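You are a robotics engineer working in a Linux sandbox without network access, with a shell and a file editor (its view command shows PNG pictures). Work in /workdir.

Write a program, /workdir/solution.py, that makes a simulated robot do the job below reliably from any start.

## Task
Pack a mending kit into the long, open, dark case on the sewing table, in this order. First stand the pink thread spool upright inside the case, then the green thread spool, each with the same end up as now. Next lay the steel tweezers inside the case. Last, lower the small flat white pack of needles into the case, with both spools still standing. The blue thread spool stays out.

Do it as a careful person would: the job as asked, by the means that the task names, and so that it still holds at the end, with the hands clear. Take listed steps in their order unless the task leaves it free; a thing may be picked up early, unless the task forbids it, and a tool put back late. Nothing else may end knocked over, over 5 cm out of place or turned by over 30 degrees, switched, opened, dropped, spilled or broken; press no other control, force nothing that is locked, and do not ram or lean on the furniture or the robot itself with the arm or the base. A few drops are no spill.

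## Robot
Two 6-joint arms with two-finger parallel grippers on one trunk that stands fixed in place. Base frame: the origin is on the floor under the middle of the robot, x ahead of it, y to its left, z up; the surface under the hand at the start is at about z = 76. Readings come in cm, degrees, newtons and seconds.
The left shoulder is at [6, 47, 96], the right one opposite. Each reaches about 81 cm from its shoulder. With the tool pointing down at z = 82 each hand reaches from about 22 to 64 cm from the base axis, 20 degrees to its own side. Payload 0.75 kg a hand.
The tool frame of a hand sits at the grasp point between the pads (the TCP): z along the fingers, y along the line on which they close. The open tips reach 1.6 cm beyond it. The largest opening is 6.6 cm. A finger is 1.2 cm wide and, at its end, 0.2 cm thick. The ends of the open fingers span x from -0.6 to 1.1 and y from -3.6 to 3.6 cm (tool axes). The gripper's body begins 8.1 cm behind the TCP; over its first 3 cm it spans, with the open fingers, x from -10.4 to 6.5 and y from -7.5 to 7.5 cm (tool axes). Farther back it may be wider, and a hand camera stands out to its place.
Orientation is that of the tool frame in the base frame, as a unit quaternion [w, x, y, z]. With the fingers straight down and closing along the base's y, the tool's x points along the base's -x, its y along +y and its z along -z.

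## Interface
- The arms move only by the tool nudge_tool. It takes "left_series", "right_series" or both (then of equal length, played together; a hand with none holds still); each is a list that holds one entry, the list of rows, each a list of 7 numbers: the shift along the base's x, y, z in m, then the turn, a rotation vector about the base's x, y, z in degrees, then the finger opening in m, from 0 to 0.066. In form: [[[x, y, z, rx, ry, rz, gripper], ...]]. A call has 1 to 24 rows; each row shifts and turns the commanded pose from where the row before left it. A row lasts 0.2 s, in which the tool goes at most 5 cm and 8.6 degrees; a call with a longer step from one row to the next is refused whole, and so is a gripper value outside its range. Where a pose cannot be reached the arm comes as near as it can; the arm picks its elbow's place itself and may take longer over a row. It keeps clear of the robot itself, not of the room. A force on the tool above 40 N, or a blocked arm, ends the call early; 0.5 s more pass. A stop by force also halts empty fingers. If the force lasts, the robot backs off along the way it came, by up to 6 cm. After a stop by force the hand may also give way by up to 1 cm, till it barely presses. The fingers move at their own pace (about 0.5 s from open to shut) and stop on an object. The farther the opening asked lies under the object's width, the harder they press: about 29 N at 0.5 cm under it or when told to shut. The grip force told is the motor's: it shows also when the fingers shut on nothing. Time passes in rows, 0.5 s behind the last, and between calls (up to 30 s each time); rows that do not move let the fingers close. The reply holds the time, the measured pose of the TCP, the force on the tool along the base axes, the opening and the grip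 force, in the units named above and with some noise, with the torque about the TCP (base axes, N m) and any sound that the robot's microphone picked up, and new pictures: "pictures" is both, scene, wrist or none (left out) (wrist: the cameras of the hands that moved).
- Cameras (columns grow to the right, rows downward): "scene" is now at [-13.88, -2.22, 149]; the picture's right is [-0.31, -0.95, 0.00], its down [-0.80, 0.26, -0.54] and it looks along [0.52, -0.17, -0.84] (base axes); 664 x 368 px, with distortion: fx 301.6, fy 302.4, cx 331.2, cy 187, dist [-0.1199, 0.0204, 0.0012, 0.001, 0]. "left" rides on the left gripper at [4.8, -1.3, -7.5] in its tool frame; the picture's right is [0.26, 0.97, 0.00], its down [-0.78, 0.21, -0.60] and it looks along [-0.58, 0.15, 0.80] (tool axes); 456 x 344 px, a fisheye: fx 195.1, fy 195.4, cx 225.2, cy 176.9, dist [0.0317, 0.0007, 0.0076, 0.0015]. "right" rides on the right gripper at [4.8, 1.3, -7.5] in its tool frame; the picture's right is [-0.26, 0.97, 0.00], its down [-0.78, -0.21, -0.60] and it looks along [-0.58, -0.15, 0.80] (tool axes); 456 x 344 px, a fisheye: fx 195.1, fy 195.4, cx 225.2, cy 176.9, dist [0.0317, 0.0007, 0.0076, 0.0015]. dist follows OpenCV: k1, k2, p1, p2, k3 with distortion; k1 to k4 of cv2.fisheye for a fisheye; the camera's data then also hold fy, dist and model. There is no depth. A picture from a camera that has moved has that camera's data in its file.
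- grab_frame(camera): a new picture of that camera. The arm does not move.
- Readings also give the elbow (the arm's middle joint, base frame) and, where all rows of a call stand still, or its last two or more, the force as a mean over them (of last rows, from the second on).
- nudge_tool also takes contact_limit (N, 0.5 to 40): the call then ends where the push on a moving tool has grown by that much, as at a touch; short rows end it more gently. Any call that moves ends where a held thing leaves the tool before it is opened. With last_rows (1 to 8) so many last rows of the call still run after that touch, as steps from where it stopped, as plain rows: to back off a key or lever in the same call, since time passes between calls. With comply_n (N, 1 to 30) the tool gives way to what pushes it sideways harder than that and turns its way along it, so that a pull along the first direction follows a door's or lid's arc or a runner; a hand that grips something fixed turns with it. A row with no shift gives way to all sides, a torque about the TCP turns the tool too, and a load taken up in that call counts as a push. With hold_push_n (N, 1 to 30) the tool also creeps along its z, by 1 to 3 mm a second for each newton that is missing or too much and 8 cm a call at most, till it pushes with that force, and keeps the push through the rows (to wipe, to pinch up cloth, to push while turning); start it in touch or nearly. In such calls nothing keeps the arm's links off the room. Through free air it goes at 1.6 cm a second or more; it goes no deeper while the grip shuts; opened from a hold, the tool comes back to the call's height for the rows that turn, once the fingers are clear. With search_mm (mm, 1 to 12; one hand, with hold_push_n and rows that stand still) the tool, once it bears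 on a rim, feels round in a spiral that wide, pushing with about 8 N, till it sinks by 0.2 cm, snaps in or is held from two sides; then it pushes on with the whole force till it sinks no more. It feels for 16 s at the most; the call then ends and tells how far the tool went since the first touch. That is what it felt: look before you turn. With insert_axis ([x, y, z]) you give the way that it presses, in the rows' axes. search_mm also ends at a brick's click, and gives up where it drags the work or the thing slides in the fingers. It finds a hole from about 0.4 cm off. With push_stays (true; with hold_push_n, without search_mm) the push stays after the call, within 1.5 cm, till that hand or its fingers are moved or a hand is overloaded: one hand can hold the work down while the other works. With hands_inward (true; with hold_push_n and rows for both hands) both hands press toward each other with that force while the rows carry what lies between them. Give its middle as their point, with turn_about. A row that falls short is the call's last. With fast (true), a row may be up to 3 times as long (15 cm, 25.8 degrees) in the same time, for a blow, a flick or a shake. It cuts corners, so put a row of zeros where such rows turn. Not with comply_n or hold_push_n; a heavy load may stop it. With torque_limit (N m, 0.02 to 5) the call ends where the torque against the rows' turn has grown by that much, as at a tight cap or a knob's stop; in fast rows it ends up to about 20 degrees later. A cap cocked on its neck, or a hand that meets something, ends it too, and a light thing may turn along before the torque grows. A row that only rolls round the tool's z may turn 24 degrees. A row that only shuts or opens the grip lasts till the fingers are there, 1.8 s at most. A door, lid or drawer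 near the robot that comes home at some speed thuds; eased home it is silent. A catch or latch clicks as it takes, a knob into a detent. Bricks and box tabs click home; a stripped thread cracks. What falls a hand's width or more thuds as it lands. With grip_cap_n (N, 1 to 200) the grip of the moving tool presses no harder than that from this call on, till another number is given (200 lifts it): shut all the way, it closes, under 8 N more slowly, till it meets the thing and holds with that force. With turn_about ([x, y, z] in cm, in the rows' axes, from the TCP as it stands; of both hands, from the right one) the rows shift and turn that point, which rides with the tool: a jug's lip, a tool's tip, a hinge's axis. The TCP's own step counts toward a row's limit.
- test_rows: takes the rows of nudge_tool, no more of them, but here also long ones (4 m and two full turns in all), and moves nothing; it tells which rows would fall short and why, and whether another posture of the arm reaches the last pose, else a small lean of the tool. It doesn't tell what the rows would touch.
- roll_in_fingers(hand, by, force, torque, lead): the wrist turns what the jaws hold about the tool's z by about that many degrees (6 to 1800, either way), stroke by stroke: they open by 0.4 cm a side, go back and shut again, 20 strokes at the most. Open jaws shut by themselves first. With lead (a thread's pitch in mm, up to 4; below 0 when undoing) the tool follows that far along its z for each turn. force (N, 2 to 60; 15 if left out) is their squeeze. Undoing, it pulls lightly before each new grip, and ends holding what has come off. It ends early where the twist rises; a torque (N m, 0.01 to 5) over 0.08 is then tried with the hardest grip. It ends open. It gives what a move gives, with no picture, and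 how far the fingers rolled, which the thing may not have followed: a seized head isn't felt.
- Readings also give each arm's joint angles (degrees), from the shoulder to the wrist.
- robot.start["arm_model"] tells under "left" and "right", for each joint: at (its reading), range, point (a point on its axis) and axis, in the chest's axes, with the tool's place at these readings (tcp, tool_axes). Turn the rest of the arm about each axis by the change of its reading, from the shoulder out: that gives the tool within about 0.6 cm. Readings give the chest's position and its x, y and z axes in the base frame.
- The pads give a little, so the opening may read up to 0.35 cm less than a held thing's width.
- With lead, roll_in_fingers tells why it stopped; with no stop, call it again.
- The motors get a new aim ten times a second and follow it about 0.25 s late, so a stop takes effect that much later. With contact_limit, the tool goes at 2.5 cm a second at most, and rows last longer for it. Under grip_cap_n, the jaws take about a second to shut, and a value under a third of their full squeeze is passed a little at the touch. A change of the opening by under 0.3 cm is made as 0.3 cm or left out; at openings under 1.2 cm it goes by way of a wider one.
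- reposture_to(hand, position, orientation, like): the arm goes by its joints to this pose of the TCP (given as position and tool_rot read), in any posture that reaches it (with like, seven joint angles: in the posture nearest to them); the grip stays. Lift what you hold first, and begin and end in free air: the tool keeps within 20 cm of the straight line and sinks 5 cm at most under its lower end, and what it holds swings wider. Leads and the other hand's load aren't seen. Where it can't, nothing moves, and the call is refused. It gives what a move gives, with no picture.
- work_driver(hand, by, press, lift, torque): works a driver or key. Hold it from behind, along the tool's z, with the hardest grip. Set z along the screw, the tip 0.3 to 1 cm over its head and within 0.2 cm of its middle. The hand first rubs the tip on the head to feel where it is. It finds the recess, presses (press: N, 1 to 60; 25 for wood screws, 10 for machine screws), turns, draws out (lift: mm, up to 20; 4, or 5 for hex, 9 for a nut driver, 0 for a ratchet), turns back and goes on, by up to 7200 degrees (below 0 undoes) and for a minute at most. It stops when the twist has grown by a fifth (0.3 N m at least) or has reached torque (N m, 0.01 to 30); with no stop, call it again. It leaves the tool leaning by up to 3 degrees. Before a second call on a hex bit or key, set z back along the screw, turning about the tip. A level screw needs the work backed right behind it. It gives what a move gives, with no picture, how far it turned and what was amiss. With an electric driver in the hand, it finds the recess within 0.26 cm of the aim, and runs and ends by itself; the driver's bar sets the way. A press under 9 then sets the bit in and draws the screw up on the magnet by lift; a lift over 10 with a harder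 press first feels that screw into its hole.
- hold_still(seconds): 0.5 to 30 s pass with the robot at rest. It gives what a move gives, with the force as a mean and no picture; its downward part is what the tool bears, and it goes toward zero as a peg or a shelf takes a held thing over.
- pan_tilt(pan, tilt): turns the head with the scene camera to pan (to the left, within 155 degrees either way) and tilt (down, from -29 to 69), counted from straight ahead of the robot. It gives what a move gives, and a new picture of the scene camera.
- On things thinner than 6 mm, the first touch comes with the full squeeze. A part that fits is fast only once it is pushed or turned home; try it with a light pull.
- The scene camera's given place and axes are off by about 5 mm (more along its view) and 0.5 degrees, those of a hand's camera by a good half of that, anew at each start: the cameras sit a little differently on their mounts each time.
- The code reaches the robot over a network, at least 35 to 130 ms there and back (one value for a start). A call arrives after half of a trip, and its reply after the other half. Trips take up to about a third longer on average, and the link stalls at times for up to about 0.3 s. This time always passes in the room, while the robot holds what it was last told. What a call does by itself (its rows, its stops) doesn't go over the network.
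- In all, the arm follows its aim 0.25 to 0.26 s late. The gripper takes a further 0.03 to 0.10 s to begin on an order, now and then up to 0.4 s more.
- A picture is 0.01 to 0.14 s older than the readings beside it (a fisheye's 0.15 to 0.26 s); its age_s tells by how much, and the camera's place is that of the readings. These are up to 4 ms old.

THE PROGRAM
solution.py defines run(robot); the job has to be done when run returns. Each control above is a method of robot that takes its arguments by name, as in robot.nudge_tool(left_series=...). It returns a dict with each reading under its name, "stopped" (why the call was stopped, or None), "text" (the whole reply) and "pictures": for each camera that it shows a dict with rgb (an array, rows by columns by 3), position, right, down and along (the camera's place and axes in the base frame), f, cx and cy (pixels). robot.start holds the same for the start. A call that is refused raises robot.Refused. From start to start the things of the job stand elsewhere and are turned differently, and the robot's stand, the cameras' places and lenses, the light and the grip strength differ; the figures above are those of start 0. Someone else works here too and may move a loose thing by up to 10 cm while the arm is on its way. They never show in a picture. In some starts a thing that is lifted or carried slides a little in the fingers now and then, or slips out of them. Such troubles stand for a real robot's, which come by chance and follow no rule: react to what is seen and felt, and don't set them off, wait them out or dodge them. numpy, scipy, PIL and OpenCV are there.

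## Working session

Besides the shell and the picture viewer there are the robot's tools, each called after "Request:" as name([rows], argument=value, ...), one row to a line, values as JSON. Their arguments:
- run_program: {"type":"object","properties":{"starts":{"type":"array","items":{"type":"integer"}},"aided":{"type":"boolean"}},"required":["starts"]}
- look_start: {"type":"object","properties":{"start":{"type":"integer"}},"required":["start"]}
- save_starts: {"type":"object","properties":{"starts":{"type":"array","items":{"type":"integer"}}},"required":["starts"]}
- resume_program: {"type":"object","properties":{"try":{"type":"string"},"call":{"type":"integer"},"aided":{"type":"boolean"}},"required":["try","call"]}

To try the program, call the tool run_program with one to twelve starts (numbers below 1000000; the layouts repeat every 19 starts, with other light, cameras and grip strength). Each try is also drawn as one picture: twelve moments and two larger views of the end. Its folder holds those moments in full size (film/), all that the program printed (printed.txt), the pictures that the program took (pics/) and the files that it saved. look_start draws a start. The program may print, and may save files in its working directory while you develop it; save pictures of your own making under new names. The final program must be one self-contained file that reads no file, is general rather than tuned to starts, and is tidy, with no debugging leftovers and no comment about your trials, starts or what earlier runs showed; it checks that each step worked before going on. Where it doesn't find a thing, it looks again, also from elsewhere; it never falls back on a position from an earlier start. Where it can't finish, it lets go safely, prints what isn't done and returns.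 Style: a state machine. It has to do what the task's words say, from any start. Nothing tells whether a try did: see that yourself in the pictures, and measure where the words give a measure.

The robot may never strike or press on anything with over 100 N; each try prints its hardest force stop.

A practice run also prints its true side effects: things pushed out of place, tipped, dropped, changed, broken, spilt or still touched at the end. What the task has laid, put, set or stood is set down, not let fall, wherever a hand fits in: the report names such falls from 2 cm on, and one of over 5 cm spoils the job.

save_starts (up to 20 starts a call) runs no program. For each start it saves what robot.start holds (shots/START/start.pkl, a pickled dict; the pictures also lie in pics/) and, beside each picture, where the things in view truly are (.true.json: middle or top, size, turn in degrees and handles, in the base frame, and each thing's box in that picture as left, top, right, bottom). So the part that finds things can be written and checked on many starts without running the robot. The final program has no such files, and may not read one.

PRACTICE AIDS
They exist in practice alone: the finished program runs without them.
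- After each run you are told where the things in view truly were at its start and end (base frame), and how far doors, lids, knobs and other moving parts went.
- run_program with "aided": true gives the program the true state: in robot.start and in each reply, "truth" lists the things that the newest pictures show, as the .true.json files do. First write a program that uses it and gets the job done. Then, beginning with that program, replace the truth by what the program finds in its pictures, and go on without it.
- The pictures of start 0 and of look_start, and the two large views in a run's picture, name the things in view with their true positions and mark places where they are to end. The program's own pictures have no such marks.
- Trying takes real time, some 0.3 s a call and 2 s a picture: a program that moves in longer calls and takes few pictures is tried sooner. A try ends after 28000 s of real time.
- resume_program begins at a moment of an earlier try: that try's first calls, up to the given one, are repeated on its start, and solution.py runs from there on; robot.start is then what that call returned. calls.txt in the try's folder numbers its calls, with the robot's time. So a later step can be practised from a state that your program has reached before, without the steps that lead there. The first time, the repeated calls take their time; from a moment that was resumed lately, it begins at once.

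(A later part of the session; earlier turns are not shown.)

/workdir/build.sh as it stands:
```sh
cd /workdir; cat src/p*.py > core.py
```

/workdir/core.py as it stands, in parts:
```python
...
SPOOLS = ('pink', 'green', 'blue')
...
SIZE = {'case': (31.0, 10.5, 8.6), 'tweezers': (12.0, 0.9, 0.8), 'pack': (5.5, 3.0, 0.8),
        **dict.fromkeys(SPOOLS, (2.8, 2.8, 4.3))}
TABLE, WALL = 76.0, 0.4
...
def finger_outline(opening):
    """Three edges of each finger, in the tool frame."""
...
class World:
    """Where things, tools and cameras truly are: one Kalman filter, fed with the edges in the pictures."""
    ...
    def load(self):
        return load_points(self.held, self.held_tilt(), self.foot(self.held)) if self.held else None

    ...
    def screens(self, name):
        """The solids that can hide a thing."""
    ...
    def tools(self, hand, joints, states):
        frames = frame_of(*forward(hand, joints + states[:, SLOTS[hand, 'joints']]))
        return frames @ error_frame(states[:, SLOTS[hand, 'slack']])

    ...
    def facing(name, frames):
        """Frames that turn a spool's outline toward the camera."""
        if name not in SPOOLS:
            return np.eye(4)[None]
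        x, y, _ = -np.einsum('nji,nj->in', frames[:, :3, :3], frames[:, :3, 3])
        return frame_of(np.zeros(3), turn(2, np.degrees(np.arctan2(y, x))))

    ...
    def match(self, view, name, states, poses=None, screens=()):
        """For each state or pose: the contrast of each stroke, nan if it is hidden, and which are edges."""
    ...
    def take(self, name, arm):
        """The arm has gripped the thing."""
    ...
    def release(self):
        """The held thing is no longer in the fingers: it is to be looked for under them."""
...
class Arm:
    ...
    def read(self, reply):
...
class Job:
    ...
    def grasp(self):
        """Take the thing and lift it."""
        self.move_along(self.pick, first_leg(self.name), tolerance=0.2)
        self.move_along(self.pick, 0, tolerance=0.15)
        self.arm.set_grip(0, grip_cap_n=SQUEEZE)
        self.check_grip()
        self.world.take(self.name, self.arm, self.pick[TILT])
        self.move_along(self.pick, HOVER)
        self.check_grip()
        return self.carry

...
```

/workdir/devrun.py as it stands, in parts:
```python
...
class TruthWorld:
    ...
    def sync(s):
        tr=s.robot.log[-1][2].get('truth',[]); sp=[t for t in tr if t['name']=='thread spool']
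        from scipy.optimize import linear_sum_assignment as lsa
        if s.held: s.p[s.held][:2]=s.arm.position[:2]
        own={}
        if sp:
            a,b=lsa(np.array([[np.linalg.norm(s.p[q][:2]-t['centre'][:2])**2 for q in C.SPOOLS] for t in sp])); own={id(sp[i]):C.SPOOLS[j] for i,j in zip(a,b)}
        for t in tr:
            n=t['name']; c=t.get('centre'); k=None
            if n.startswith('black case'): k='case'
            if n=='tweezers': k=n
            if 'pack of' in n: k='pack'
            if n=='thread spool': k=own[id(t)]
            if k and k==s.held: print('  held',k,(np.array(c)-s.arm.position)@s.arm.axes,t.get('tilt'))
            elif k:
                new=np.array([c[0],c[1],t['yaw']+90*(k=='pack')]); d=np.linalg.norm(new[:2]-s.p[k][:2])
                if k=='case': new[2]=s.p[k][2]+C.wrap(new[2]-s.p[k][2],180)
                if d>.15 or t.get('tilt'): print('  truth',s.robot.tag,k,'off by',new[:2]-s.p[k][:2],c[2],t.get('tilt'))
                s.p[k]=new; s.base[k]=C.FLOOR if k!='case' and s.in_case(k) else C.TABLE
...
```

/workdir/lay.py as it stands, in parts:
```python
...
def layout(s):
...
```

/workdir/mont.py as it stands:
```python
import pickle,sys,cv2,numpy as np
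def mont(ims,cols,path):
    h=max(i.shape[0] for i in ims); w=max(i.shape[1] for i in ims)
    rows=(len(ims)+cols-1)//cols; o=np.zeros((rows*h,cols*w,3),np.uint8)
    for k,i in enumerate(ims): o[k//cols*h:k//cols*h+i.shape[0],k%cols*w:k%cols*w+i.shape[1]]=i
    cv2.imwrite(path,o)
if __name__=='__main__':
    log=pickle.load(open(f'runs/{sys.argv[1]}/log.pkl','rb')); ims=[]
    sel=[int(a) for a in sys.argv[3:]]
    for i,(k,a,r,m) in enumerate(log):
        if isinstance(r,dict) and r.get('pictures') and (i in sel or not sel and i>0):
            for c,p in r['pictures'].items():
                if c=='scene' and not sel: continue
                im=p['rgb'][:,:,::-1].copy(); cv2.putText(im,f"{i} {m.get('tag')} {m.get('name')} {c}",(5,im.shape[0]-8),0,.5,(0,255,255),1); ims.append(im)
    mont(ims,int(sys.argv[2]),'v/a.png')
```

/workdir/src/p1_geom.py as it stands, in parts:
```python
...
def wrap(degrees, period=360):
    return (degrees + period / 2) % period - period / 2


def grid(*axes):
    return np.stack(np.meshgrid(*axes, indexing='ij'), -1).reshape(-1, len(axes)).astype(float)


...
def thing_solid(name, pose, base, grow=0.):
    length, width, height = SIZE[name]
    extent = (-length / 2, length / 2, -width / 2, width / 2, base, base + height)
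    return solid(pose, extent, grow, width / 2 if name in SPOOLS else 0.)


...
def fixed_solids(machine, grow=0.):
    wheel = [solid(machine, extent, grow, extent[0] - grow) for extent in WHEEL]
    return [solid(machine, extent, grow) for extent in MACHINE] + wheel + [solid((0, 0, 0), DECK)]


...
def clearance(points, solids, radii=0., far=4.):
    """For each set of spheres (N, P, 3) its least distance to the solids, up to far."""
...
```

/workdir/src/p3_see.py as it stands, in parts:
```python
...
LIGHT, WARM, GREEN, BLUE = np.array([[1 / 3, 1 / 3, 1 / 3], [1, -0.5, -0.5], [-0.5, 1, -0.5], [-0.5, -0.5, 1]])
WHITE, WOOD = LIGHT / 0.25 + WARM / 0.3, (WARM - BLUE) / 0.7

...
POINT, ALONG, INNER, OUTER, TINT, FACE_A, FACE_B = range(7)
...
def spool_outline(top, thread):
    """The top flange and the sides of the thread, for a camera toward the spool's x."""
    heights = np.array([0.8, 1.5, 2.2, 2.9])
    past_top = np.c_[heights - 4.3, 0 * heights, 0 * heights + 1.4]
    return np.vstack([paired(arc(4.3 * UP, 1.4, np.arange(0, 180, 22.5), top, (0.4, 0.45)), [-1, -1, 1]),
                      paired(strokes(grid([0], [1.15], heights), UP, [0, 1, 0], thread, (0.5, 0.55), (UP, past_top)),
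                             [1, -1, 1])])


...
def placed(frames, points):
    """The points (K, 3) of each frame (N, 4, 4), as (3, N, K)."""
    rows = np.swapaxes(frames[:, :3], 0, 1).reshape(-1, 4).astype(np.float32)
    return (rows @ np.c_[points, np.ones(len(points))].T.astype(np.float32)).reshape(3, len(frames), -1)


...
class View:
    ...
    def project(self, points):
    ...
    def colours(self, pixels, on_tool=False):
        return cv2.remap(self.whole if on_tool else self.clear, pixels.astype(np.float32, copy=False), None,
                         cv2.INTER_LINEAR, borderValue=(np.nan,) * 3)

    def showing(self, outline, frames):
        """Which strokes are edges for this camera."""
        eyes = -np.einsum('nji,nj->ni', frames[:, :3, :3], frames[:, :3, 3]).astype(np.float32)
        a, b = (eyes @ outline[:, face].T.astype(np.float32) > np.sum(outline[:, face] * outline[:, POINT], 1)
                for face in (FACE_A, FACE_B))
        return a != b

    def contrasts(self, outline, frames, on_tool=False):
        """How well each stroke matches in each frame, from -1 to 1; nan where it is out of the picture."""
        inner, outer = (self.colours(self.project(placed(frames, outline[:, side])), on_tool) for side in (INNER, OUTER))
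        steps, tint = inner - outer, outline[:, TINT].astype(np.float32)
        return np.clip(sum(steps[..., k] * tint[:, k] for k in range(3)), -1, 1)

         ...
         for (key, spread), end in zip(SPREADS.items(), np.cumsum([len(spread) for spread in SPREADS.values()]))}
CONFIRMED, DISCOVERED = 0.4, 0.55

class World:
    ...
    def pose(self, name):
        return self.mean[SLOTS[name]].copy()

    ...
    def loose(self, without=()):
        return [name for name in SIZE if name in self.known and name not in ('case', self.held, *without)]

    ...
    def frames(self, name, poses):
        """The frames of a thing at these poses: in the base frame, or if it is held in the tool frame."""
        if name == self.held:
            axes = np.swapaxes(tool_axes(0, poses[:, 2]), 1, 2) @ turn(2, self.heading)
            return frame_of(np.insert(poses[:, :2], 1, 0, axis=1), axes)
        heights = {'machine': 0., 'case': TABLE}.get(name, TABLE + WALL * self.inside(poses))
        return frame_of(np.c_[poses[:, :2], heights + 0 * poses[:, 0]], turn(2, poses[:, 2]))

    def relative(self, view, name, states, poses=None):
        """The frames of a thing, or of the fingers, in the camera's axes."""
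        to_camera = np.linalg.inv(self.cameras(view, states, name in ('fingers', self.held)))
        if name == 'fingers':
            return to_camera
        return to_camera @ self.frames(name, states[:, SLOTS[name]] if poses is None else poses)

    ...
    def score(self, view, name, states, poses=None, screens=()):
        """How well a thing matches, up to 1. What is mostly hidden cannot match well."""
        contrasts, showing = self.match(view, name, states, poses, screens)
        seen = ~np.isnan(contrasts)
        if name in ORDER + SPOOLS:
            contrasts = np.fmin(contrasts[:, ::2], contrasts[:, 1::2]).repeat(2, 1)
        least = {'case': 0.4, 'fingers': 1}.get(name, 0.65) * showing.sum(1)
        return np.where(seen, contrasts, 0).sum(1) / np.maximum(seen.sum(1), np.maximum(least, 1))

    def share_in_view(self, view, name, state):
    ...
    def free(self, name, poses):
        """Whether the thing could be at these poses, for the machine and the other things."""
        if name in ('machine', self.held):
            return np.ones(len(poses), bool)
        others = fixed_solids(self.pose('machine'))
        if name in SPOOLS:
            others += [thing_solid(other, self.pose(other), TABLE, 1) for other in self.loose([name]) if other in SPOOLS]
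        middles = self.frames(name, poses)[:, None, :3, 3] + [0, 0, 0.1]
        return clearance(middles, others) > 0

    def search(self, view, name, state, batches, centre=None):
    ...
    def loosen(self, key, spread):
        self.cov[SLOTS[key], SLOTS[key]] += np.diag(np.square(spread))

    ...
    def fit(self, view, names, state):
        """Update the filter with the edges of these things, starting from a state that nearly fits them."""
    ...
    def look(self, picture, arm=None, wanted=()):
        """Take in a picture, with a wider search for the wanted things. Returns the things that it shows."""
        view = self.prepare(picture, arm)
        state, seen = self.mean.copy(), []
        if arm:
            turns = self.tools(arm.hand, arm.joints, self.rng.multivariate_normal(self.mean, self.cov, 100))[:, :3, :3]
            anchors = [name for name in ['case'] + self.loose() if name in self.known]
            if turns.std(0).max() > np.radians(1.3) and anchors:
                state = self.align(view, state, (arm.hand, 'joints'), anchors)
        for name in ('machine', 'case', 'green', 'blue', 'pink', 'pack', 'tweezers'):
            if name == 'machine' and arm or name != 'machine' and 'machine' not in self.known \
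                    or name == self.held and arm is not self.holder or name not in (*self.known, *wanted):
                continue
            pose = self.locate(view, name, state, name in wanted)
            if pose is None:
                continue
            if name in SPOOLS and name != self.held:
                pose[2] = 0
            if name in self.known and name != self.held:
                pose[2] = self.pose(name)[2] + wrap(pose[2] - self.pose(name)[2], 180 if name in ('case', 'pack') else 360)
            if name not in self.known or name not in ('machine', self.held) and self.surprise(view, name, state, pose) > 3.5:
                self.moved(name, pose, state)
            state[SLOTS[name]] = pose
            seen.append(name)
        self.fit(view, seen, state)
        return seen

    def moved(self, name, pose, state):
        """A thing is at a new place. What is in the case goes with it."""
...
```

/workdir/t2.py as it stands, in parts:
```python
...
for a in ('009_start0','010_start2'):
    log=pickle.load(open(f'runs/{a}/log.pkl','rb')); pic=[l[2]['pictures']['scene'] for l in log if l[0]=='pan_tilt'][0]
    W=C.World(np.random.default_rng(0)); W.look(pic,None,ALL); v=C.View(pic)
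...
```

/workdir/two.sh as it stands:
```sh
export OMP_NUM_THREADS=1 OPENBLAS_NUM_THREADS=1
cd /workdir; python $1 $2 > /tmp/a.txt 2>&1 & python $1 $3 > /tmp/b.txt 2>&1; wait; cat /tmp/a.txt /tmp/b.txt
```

View /workdir/v/a.png

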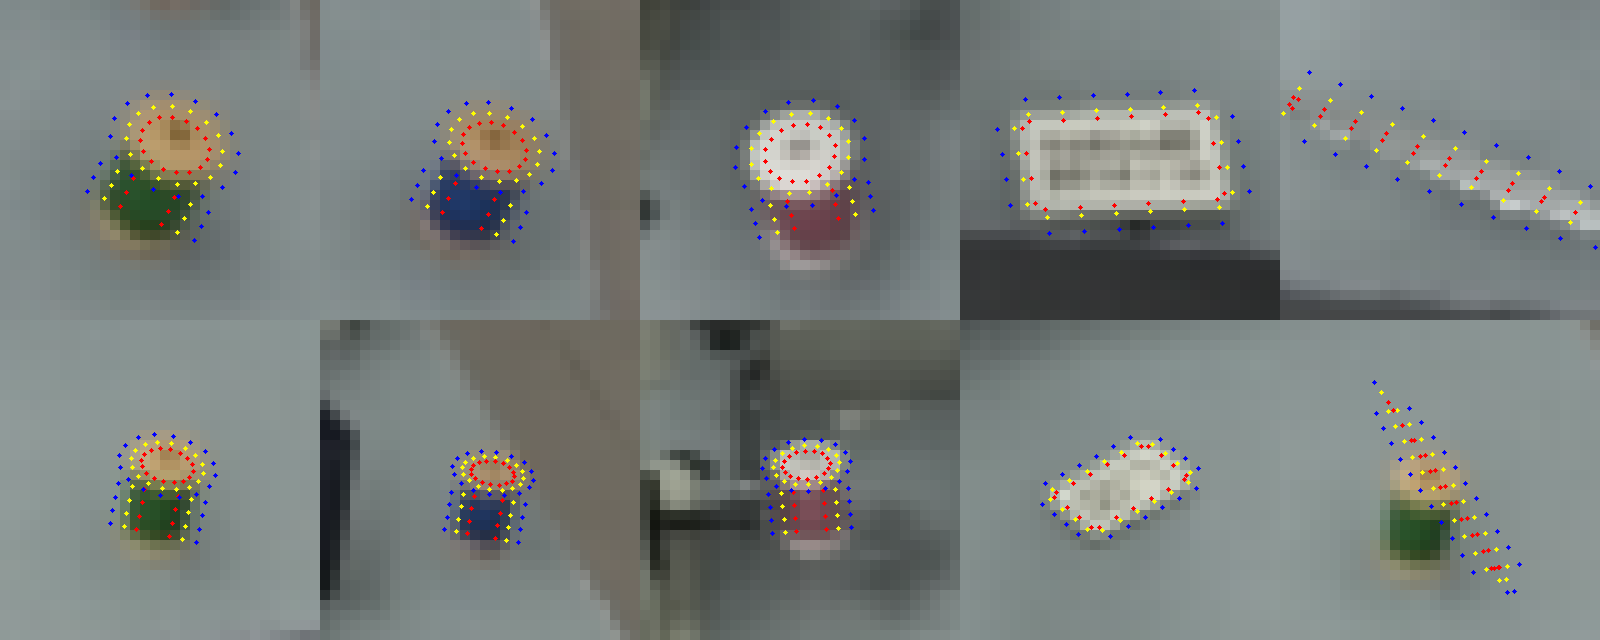

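```bash
cd /workdir && python - <<'E'
s=open('src/p3_see.py').read()
s=s.replace("grid([0], [1.15], heights)","grid([0], [1.25], heights)")
s=s.replace("""        inner, outer = (self.colours(self.project(placed(frames, outline[:, side])), on_tool) for side in (INNER, OUTER))
""","""        blur = max(1, np.linalg.norm(frames[:, :3, 3], axis=1).mean() / self.lens['f'] / 0.2)
        outside = outline[:, POINT] + blur * (outline[:, OUTER] - outline[:, POINT])
        inner, outer = (self.colours(self.project(placed(frames, points)), on_tool) for points in (outline[:, INNER], outside))
""")
s=s.replace("""        least = {'case': 0.4, 'fingers': 1}.get(name, 0.65) * showing.sum(1)
        return np.where(seen, contrasts, 0).sum(1) / np.maximum(seen.sum(1), np.maximum(least, 1))
""","""        return np.where(seen, contrasts, 0).sum(1) / np.maximum(0.6 * seen.sum(1) + 0.4 * showing.sum(1), 1)
""")
s=s.replace("CONFIRMED, DISCOVERED = 0.4, 0.55","CONFIRMED, DISCOVERED = 0.4, 0.6")
s=s.replace("""        others = fixed_solids(self.pose('machine'))
        if name in SPOOLS:
            others += [thing_solid(other, self.pose(other), TABLE, 1) for other in self.loose([name]) if other in SPOOLS]
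        middles = self.frames(name, poses)[:, None, :3, 3] + [0, 0, 0.1]
        return clearance(middles, others) > 0
""","""        others = fixed_solids(self.pose('machine')) + [
            thing_solid(other, self.pose(other), TABLE, 0.6) for other in self.loose([name]) if other in SPOOLS]
        along = np.linspace(-0.3, 0.3, 5) * (SIZE[name][0] - SIZE[name][1]) * (name != 'case')
        return clearance(np.moveaxis(placed(self.frames(name, poses), grid(along, [0], [0.4])), 0, -1), others) > 0
""")
s=s.replace("""        self.fit(view, seen, state)
        return seen""","""        self.fit(view, seen, state)
        for name in seen:
            self.loosen(name, np.linalg.norm(self.relative(view, name, self.mean[None])[0, :3, 3]) * np.array([0.003, 0.003, 0.01]) * (name != 'machine'))
        return seen""")
s=s.replace("(WARM - BLUE) / 0.7","(WARM - BLUE) / 0.6")
open('src/p3_see.py','w').write(s)
E
sh build.sh;  bash two.sh t1.py "009_start0 010_start17 010_start2 0 1 2 3 4 5 6 7 8 9" "010_start9 010_start12 010_start3 10 11 12 13 14 15 16 17 18 19"
```

```text
009_start0   6s |mac 0.98  0.3  0.3 -1 |cas 0.99 -0.1 -0.1  0 |gre 0.99 -0.4  0.1 |blu 0.99 -0.3  0.1 |pin 1.00 -0.1 -0.0 |pac 1.00 -0.1 -0.1  1 |twe 0.92 -0.0  0.3 -0
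010_start17  6s |mac 0.98  0.1  0.1 -1 |cas 1.00 -0.1 -0.2 -0 |gre 0.92 -0.5 -0.1 |blu 0.99 -0.5 -0.2 |pin 1.00 -0.2 -0.1 |pac 1.00 -0.1 -0.1 -0 |twe 0.79 -1.1 -0.9  1
010_start2   4s |mac 0.86  0.5  0.1 -0 |cas 1.00  0.4  0.2 -0 |gre 0.84 -0.1 -0.0 |blu 0.55 ---- ---- |pin 0.97 -0.2 -0.0 |pac 0.93  0.2  0.2  1 |twe 0.58 ---- ----   
0            4s |mac 0.93  0.2  0.3 -1 |cas 0.99 -0.1  0.0  0 |gre 0.97 -0.5  0.2 |blu 0.98 -0.6  0.3 |pin 1.00 -0.1  0.1 |pac 1.00 -0.1  0.1  1 |twe 0.80 -0.1  0.0 -0
1            4s |mac 0.97  1.3  0.5 -1 |cas 0.99 -0.3 -0.2 -1 |gre 1.00 -1.0  0.1 |blu 0.98 -1.0  0.0 |pin 1.00 -0.5  0.0 |pac 1.00 -0.8  0.1 -0 |twe 0.83 -0.3  0.2 -0
2            4s |mac 0.94  0.5  0.2 -0 |cas 1.00  0.4  0.2  0 |gre 0.85 -0.2 -0.0 |blu 0.55 ---- ---- |pin 0.94 -0.3  0.1 |pac 0.95  0.2  0.2  2 |twe 0.58 ---- ----   
3            4s |mac 0.74 -0.8  0.7 -1 |cas 0.90  0.2  0.2 -0 |gre 0.95 -0.4  0.6 |blu 0.99 -0.5  0.7 |pin 1.00 -0.1  0.3 |pac 1.00  0.0  0.5 -1 |twe 0.91  0.2  0.1 -0
4            5s |mac 0.97  0.7  0.6 -0 |cas 0.99  0.2 -0.2  1 |gre 0.95 -0.1 -0.1 |blu 0.97 -0.1  0.1 |pin 1.00 -0.1 -0.2 |pac 1.00  0.1 -0.2 -0 |twe 0.84 -0.0 -0.2  0
5            5s |mac 0.77  0.8  1.0 -1 |cas 0.93 -0.1 -0.3 -0 |gre 0.98 -0.7 -0.2 |blu 0.85 -0.7 -0.2 |pin 1.00 -0.2 -0.1 |pac 1.00 -0.2 -0.2 -0 |twe 0.94 -0.3 -0.1  0
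6            5s |mac 0.77  0.4  0.2  0 |cas 0.98 -0.4 -0.1  0 |gre 0.99 -0.9  0.0 |blu 0.96 -0.9 -0.1 |pin 1.00 -0.3  0.0 |pac 1.00 -0.5 -0.0 -0 |twe 0.69 -0.3  0.1 -1
7            0s |mac 0.55 ---- ----   
8            5s |mac 0.65  0.5 -0.4 -1 |cas 0.87 -0.1 -0.2 -0 |gre 0.93 -0.8  0.1 |blu 0.29 ---- ---- |pin 1.00 -0.3  0.1 |pac 0.99 -0.3  0.1 -2 |twe 0.75 17.3 -17.5 -6
9            5s |mac 0.80  0.4 -0.1 -0 |cas 0.94  0.3 -0.3  0 |gre 0.98 -0.2 -0.2 |blu 0.92 -0.1 -0.1 |pin 0.99  0.1 -0.1 |pac 1.00  0.0 -0.3 -0 |twe 0.75 -0.2  0.1  0
010_start9   6s |mac 0.98  0.5 -0.1 -0 |cas 1.00  0.3 -0.2  0 |gre 0.98 -0.3 -0.2 |blu 0.93 -0.2 -0.1 |pin 1.00 -0.0 -0.1 |pac 1.00  0.0 -0.3 -1 |twe 0.76 -0.2 -0.3  1
010_start12  6s |mac 0.99  0.5 -1.1 -1 |cas 0.96 -0.0 -0.1 -1 |gre 0.96 -0.5 -0.1 |blu 0.95 -0.6 -0.2 |pin 1.00 -0.1 -0.1 |pac 1.00 -0.3 -0.1 -2 |twe 0.89 -0.1  0.1 -1
010_start3   5s |mac 0.97  0.0  0.7 -0 |cas 0.94  0.2 -0.1  0 |gre 0.97 -0.2  0.1 |blu 1.00 -0.1  0.1 |pin 1.00 -0.1  0.0 |pac 1.00  0.2 -0.0 -0 |twe 0.92 -0.3  0.1  1
10           5s |mac 0.95  0.4  1.7  1 |cas 0.99  0.2 -0.0  1 |gre 0.97 -0.2 -0.2 |blu 0.89 ---- ---- |pin 1.00 -0.0 -0.1 |pac 1.00  0.1 -0.3  1 |twe 0.79 -0.1 -0.1  0
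11           5s |mac 0.98  0.5  0.3 -1 |cas 1.00  0.1 -0.4 -0 |gre 0.95 -0.5 -0.2 |blu 0.74 -0.3 -0.4 |pin 1.00 -0.1 -0.2 |pac 1.00 -0.1 -0.3  0 |twe 0.76 -0.3 -0.1  0
12           4s |mac 0.63  0.3 -1.5 -2 |cas 0.85  0.1 -0.1 -0 |gre 0.92 -0.1 -0.1 |blu 0.98 -0.2 -0.2 |pin 1.00 -0.2 -0.2 |pac 1.00  0.1 -0.1 -1 |twe 0.83 -0.0 -0.1 -0
13           0s |mac 0.52 ---- ----   
14           5s |mac 0.82  0.5  1.1 -2 |cas 0.97  0.4 -0.6 -0 |gre 0.99 -0.3 -0.5 |blu 0.90 -0.1 -0.6 |pin 1.00  0.1 -0.4 |pac 1.00  0.1 -0.5  1 |twe 0.56 ---- ----   
15           5s |mac 0.99  1.0  0.9 -0 |cas 1.00  0.1 -0.2 -0 |gre 0.98 -0.3 -0.1 |blu 1.00 -0.2 -0.1 |pin 1.00 -0.1 -0.1 |pac 1.00 -0.0 -0.1 -0 |twe 0.88 -0.1 -0.1  0
16           5s |mac 0.99  1.4  0.2 -1 |cas 0.95  0.1 -0.3  0 |gre 0.99 -0.6 -0.2 |blu 0.93 -0.4 -0.2 |pin 1.00 -0.1 -0.2 |pac 1.00 -0.3 -0.2 -0 |twe 0.64 -0.2 -0.1  1
17           5s |mac 0.98  0.5  0.2 -1 |cas 0.99 -0.1 -0.2 -0 |gre 0.96 -0.6 -0.1 |blu 1.00 -0.6 -0.2 |pin 1.00 -0.3 -0.0 |pac 1.00 -0.2 -0.1 -0 |twe 0.78 -2.4 -1.7 -0
18           0s |mac 0.58 ---- ----   
19           5s |mac 0.98  0.1  0.5 -2 |cas 0.98  0.2 -0.5  0 |gre 1.00 -0.1 -0.5 |blu 1.00 -0.1 -0.6 |pin 1.00  0.0 -0.3 |pac 1.00 -0.0 -0.5 -1 |twe 0.93  0.0 -0.1  0
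```

```bash
cd /workdir && cat > t3.py <<'E'
# replay of a log through World
import sys,pickle,time,types,numpy as np,core as C,lay,cv2
from scipy.optimize import linear_sum_assignment as lsa
from mont import mont
np.set_printoptions(precision=1,suppress=True,linewidth=170,sign=' ')
ALL=('machine','case','green','blue','pink','pack','tweezers')
def truth_of(rep,last):
    o={}; sp=[t for t in rep['truth'] if t['name']=='thread spool']; names=[q for q in C.SPOOLS if q in last]
    if sp:
        a,b=lsa(np.array([[np.linalg.norm(last[q][:2]-t['centre'][:2])**2 for q in names] for t in sp]))
        for i,j in zip(a,b): o[names[j]]=sp[i]
    for t in rep['truth']:
        n=t['name']
        if n.startswith('black case'): o['case']=t
        if n=='tweezers': o[n]=t
        if 'pack of' in n: o['pack']=t
    for k,t in o.items(): last[k]=np.array([*t['centre'][:2],t['yaw']+90*(k=='pack')])
    return o
def overlay(W,v,pic,seen,label):
    im=pic['rgb'][:,:,::-1].copy(); im[np.isnan(v.clear[...,0])]//=2
    for n in list(W.known)+['fingers']*bool(v.hand):
        if n=='machine' and v.hand or n==W.held and v.hand!=W.holder.hand: continue
        c,s=W.match(v,n,W.mean[None],None,W.screens(n)); f=W.relative(v,n,W.mean[None]); f=f@W.facing(n,f)
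        o=C.finger_outline(v.opening) if n=='fingers' else C.OUTLINES[n]
        for q,cc in zip(v.project(C.placed(f,o[:,0]))[0],c[0]):
            if not np.isnan(cc): cv2.circle(im,tuple((q*16).round().astype(int).tolist()),20,(0,255,0) if n in seen or n=='fingers' else (0,0,255),-1,cv2.LINE_AA,4)
    cv2.putText(im,label,(5,im.shape[0]-8),0,.5,(0,255,255),1); return im
def replay(a,verbose=True):
    log=pickle.load(open(f'runs/{a}/log.pkl','rb')); rb=types.SimpleNamespace(start=log[0][2]); s=int(a.split('start')[1])
    arms={h:C.Arm(rb,h) for h in C.HANDS}; first={h:C.Arm(rb,h) for h in C.HANDS}; W=C.World(np.random.default_rng(0)); last=lay.layout(s); ims=[]; sc={}; ev=[]
    def dbg(n,*a):
        if isinstance(a[0],str) and a[0]=='MOVED':
            if a[1] is not None: ev.append(f'{n} MOVED {a[1]}')
        elif isinstance(a[0],str): sc[n]='n%.2f'%a[2]
        else: sc[n]='%.0f%% %.2f'%(100*a[0],a[2])+('/%.2f'%a[4] if a[4] else '')
    W.debug=dbg; prep=W.prepare; cur={}
    def prepare(p,arm): cur['v']=prep(p,arm); return cur['v']
    W.prepare=prepare
    def look(i,tag,pic,arm,wanted,rep):
        sc.clear(); ev.clear(); t=time.time(); seen=W.look(pic,arm,wanted)
        if W.held: last[W.held][:2]=W.holder.position[:2]
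        T=truth_of(rep,last); o=f'{i:3d} {tag[:4]} {arm.hand[0] if arm else "s"} {time.time()-t:.1f}s'
        for n in ALL[1:]:
            if n not in sc and n not in seen and n!=W.held: continue
            o+=f' |{n[:3]} {sc.get(n,"")}'
            if n not in seen: o+=' X'
            if n==W.held and n in T and arm is W.holder:
                f=W.tools(arm.hand,arm.joints,W.mean[None])[0]@W.frames(n,W.pose(n)[None])[0]; c=f@[0,0,C.SIZE[n][2]/2,1]
                o+=' HELD%s d%s t%.0f/%d'%(W.pose(n),c[:3]-T[n]['centre'],np.degrees(np.arccos(f[2,2])),T[n].get('tilt',0))
            elif n in seen and n in last:
                d=W.pose(n)-last[n]; o+=' (%.1f %.1f'%tuple(d[:2])+(' %.0f)'%C.wrap(d[2],360 if n=='tweezers' else 180) if n not in C.SPOOLS else ')')
        print(o,*ev,flush=True); ims.append(overlay(W,cur['v'],pic,seen,f'{i} {tag}'))
    done=False
    for i,(k,args,rep,m) in enumerate(log):
        if not isinstance(rep,dict) or i==0: continue
        for arm in arms.values(): arm.read(rep)
        h=[h for h in C.HANDS if f'{h}_series' in args]
        if k=='pan_tilt':
            look(i,'survey',rep['pictures']['scene'],None,ALL,rep)
            if not done:
                for hh in C.HANDS: look(0,'start',log[0][2]['pictures'][hh],first[hh],[n for n in ALL if n not in W.known],log[0][2])
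                done=True
        elif h and rep.get('pictures'): look(i,m['tag'],rep['pictures'][h[0]],arms[h[0]],[m['name']],rep)
        elif h and 'grip_cap_n' in args and arms[h[0]].opening>0.4: W.take(m['name'],arms[h[0]])
        elif h and W.held and args[h[0]+'_series'][0][-1][-1]>0: W.release()
    print('machine',W.pose('machine')-last['machine'],*[(h,W.mean[C.SLOTS[h,'joints']],W.mean[C.SLOTS[h,'mount']]) for h in C.HANDS])
    pickle.dump(ims,open(f'/tmp/ims_{a}.pkl','wb'))
if __name__=='__main__':
    for a in sys.argv[1:]: print('==',a); replay(a)
E
bash two.sh t3.py "009_start0" "010_start17"
```

```text
== 009_start0
  5 surv s 5.5s |cas n0.99 (0.2 0.1 0) |gre n0.99 (-0.1 0.3) |blu n0.99 (-0.0 0.3) |pin n1.00 (0.2 0.2) |pac n1.00 (0.2 0.2 1) |twe n0.92 (0.3 0.5 180)
  0 star l 0.8s |cas 59% 0.76/0.77 (0.4 0.0 0) |gre 100% 0.86 (0.2 0.6) |pin 100% 1.00 (0.1 0.1) |pac 60% 0.81 (0.2 0.4 1) |twe 100% 1.00 (0.4 1.3 -179)
  0 star r 0.8s |cas 47% 0.67/0.70 (0.0 -0.4 0) |gre 100% 0.93 (-0.4 0.3) |blu 95% 0.98 (-0.5 0.3) |pin 100% 1.00 (-0.2 -0.1) |pac 100% 1.00 (-0.2 0.1 1)
  8 appr l 0.4s |pin 100% 0.99 (-0.3 -0.6) |twe 69% 0.77/0.83 (0.3 0.7 180)
 10 desc l 0.4s |pin 100% 1.00 (-0.4 -0.7) |twe 65% 0.78/0.83 (0.2 0.8 180)
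 17 carr l 0.4s |cas 47% 0.66/0.73 (-0.1 -0.8 0) |blu 88% 0.66/0.69 (-0.7 -0.0) |pin  HELD[ -0.2   2.8 -13.2] d[-0.7 -0.3  0.5] t2/3
 20 lowe l 0.3s |cas 38% 0.67/0.69 (-0.2 -0.5 0) |pin  HELD[ -0.2   2.8 -13.5] d[-0.8 -0.5  0.4] t2/1
 32 insp l 0.6s |cas 59% 0.76/0.78 (-0.4 -0.6 0) |gre 100% 0.81/0.82 (-0.9 0.2) |blu 100% 0.59/0.62 (-1.2 0.5) |pin 100% 1.00 (-0.7 -0.4)
 36 appr r 0.1s |gre 100% 0.98 (-0.6 0.1)
 38 desc r 0.1s |gre 100% 1.00 (-0.6 0.0)
 45 carr r 0.4s |cas 62% 0.69/0.74 (-0.3 -0.4 1) |gre  HELD[ 1.3  3.2  8.2] d[-0.6  0.2 -0.3] t4/5 |pin 100% 1.00 (-0.3 -0.1)
 48 lowe r 0.4s |cas 25% 0.49/0.49 (-0.3 -0.4 1) |gre  HELD[ 1.2  3.2  7. ] d[-0.5  0.1 -0.2] t5/2 |pin 88% 0.99 (-0.4 -0.0)
 56 insp r 0.5s |cas 56% 0.69/0.76 (0.1 -0.3 0) |gre 100% 0.94 (-0.5 -0.1) |blu 100% 0.48/0.52 (-0.3 -1.8) |pin 100% 1.00 (-0.4 -0.1) blue MOVED [ 0.4 -1.7 -1.1]
 60 appr l 0.3s |cas 28% 0.55/0.55 (0.0 -0.3 1) |twe 100% 0.96 (0.2 1.3 -180)
 62 desc l 0.1s |twe 92% 0.94 (-0.1 0.8 -179)
 69 carr l 0.1s |pin 50% 0.71 (-0.5 -0.1) |twe  X HELD[ 1.1  1.5  1.5] d[-1.6 -0.7  0.2] t5/5
 72 lowe l 0.1s |pin 28% 0.60 (-0.5 -0.1) |twe  X HELD[ 1.1  1.5  1.5] d[-1.6 -0.7  0.2] t4/3
 80 insp l 0.5s |cas 41% 0.63/0.63 (-0.2 -0.3 0) |gre 38% 0.73 (-0.3 -0.2) |pin 62% 0.87 (-0.4 -0.2) |twe 100% 0.99 (-1.9 -0.5 -179)
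 84 appr r 0.1s |pac 100% 1.00 (-0.3 -0.1 1)
 86 desc r 0.1s |pac 100% 0.92 (-0.3 -0.1 0)
 94 surv s 0.7s |cas 97% 0.98 (-0.2 -0.2 0) |gre 100% 0.81/0.82 (-0.3 -0.2) |blu 100% 0.95 (-0.5 -0.2) |pin 100% 1.00 (-0.4 -0.1) |pac 100% 0.99 (-0.3 -0.2 -0) |twe 88% 0.85/0.86 (-1.9 -0.5 -179)
 97 appr r 0.1s |pac 100% 1.00 (-0.3 -0.1 0)
 99 desc r 0.1s |pac 100% 0.92 (-0.3 -0.1 0)
107 carr r 0.6s |cas 47% 0.57/0.57 (0.1 -0.1 0) |gre 83% 0.94 (-0.3 -0.2) |pac  HELD[ 0.2  1.6 -7. ] d[-0.2 -0.2  0.3] t4/3 |twe 85% 0.82/0.85 (-2.1 -0.5 -179)
110 lowe r 0.3s |gre 59% 0.77 (-0.3 -0.2) |pac  HELD[ 0.2  1.6 -6.1] d[-0.2 -0.1  0.3] t3/2 |twe 65% 0.59/0.72 (-4.5 -0.9 -1) tweezers MOVED [  -1.8   -0.6 -177.8]
118 insp r 0.5s |cas 53% 0.68/0.71 (-0.1 -0.3 0) |gre 89% 0.96 (-0.5 -0.3) |pac 100% 1.00 (-0.4 -0.3 -0) |twe 65% 0.80/0.89 (-4.5 -1.1 0)
120 surv s 0.5s |cas 100% 1.00 (-0.1 -0.2 0) |gre 100% 0.83/0.84 (-0.5 -0.2) |blu 100% 1.00 (-0.5 -0.2) |pin 100% 0.99 (-0.4 -0.1) |pac 70% 0.99 (-0.3 -0.2 -0) |twe 69% 0.70/0.83 (-2.0 -0.6 179) tweezers MOVED [   2.7    0.4  180. ]
machine [ -0.2  -0.1 359.4] ('left', array([ 0.3, -0.3,  0.3, -3. ,  0.1, -1.4]), array([-0.4,  0.2,  0. , -0.3,  0.3,  0.1])) ('right', array([ 0.8,  0. ,  0.2, -0.9, -0.2, -0.8]), array([ 0. ,  0.1, -0.3,  0.3,  0. , -0. ]))
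== 010_start17
  5 surv s 4.7s |cas n1.00 (0.1 -0.1 -0) |gre n0.92 (-0.4 -0.0) |blu n0.99 (-0.3 -0.1) |pin n1.00 (-0.1 0.0) |pac n1.00 (0.0 -0.0 -0) |twe n0.79 (-1.0 -0.8 1)
  0 star l 0.8s |cas 50% 0.73/0.74 (0.3 0.1 -0) |gre 100% 1.00 (-0.2 0.2) |pin 100% 1.00 (-0.0 0.1) |pac 100% 1.00 (-0.0 0.1 -0) |twe 100% 0.48/0.63 (-0.3 0.1 -180) tweezers MOVED [   1.6    1.5  178.1]
  0 star r 0.8s |cas 62% 0.78/0.81 (-0.1 -0.3 -0) |gre 100% 1.00 (-0.3 -0.1) |blu 100% 1.00 (-0.3 -0.2) |pin 100% 0.99 (-0.2 -0.0) |pac 100% 0.83/0.83 (-0.2 -0.1 -1) |twe 100% 0.55/0.60 (-0.4 -0.1 -180)
  8 appr l 0.4s |cas 25% 0.47/0.51 (0.1 -0.4 -0) |gre 100% 0.99 (-0.4 -0.2) |pin 100% 1.00 (-0.2 -0.2) |pac 100% 0.93 (-0.2 -0.3 -1) |twe 58% 0.63 (-0.4 -0.3 -180)
 10 desc l 0.2s |gre 75% 0.89 (-0.4 -0.3) |pin 100% 1.00 (-0.2 -0.3) |pac 70% 0.85 (-0.2 -0.6 -0)
 17 carr l 0.4s |cas 38% 0.66/0.69 (-0.3 -0.6 0) |pin  HELD[ -0.3   3.  -15.3] d[-0.5 -0.5  0.6] t1/1 |pac 100% 0.84/0.86 (-0.5 -0.6 0) |twe 46% 0.65 (-1.1 -0.9 -180)
 20 lowe l 0.1s |pin  HELD[ -0.2   3.  -13.5] d[-0.5 -0.4  0.7] t2/1 |pac 30% 0.57 (-0.5 -0.6 0)
 28 insp l 0.4s |cas 47% 0.69/0.71 (-0.4 -0.5 0) |pin 100% 1.00 (-0.6 -0.7) |pac 100% 0.85/0.86 (-0.6 -0.6 0) |twe 42% 0.64 (-1.1 -0.8 -180)
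 32 appr r 0.1s |gre 100% 0.99 (-0.2 -0.1) |blu 50% 0.86 (-0.1 -0.0)
 34 desc r 0.1s |gre 100% -0.01/0.79 (-0.1 0.2) green MOVED [ 6.6 -4.3 -3.4]
 38 appr r 0.2s |gre 100% 1.00 (-0.0 -0.1) |blu 100% 1.00 (-0.1 0.0) |pac 100% 0.99 (-0.2 -0.1 1)
 40 desc r 0.2s |gre 100% 1.00 (0.0 -0.1) |blu 100% 1.00 (-0.1 0.1) |pac 60% 0.81 (-0.2 -0.1 1)
 48 carr r 0.2s |cas 47% 0.72/0.74 (0.1 -0.0 1) |gre  HELD[ -0.6   3.1 -21. ] d[-0.  -0.   0.4] t2/2
 51 lowe r 0.2s |cas 34% 0.59/0.60 (0.1 0.0 1) |gre  HELD[ -0.6   3.  -21.1] d[ 0.1  0.   0.4] t2/2
 59 insp r 0.3s |cas 56% 0.78/0.78 (0.1 -0.0 0) |gre 100% 1.00 (0.0 0.1) |pac 60% 0.78 (-0.1 0.0 0)
 64 appr l 0.3s |cas 31% 0.49/0.50 (0.2 -0.1 0) |gre 54% 0.67 (-0.1 0.1) |twe 85% 0.87 (-0.7 -0.4 -179)
 66 desc l 0.1s |twe 100% 0.86 (-0.7 -0.5 -179)
 74 carr l 0.1s |gre 100% 1.00 (-0.1 0.1) |pac 35% 0.61 (-0.1 0.0 0) |twe  X HELD[-0.8  2.   0.5] d[ 0.3  0.9  0. ] t3/2
 77 lowe l 0.1s |gre 69% 0.91 (-0.2 0.1) |twe  X HELD[-0.8  2.   0.5] d[ 0.2  0.8 -0.2] t1/2
 85 insp l 0.5s |cas 41% 0.66/0.69 (-0.1 0.1 0) |gre 100% 1.00 (-0.1 0.3) |pin 100% 0.99 (-0.3 -1.1) |pac 40% 0.63 (-0.1 0.2 0) |twe 100% 0.99 (-0.0 0.7 179)
 89 appr r 0.3s |cas 25% 0.48/0.49 (-0.0 0.1 1) |gre 33% 0.64 (-0.1 0.3) |pac 100% 1.00 (-0.1 0.2 0)
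 91 desc r 0.1s |pac 100% 1.00 (-0.1 0.2 1)
 99 carr r 0.5s |cas 28% 0.53/0.53 (-0.1 0.2 1) |gre 67% 0.83/0.83 (-0.2 0.2) |pin 77% 0.82/0.86 (-0.3 -1.1) |pac  HELD[ 0.5  1.7  0.5] d[-0.1  0.2  0.3] t4/3 |twe 100% 0.99 (0.0 0.6 179)
103 lowe r 0.1s |pac  HELD[ 0.4  1.7  0.1] d[-0.1  0.3  0.2] t3/3 |twe 88% 0.92 (0.0 0.5 180)
111 insp r 0.5s |cas 34% 0.61/0.63 (-0.1 0.2 1) |gre 44% 0.70 (-0.2 0.2) |pin 68% 0.74/0.77 (-0.2 -1.1) |pac 100% 1.00 (-0.1 0.3 0) |twe 100% 0.99 (-0.1 0.5 180)
113 surv s 0.7s |cas 100% 1.00 (-0.1 0.1 1) |gre 100% 0.87 (-0.2 0.2) |blu 100% 0.99 (-0.2 0.2) |pin 32% 0.65/0.69 (-0.2 -1.1) |pac 30% 0.62/0.64 (-0.0 0.3 0) |twe 0% 0.16/0.64 (2.3 -13.1 31) tweezers MOVED [   1.6  -12.5 -143.2]
machine [-0.3  0.2 -0.4] ('left', array([ 0.6, -0.6,  0.5, -0.5,  0.5, -0. ]), array([-0.1,  0.3,  0.4, -0.1, -0.3,  0.2])) ('right', array([-0.2, -0.4,  0.3,  1.3, -0.5, -0.1]), array([ 0. ,  0.1,  0.5, -0. ,  0.3, -0.1]))
```

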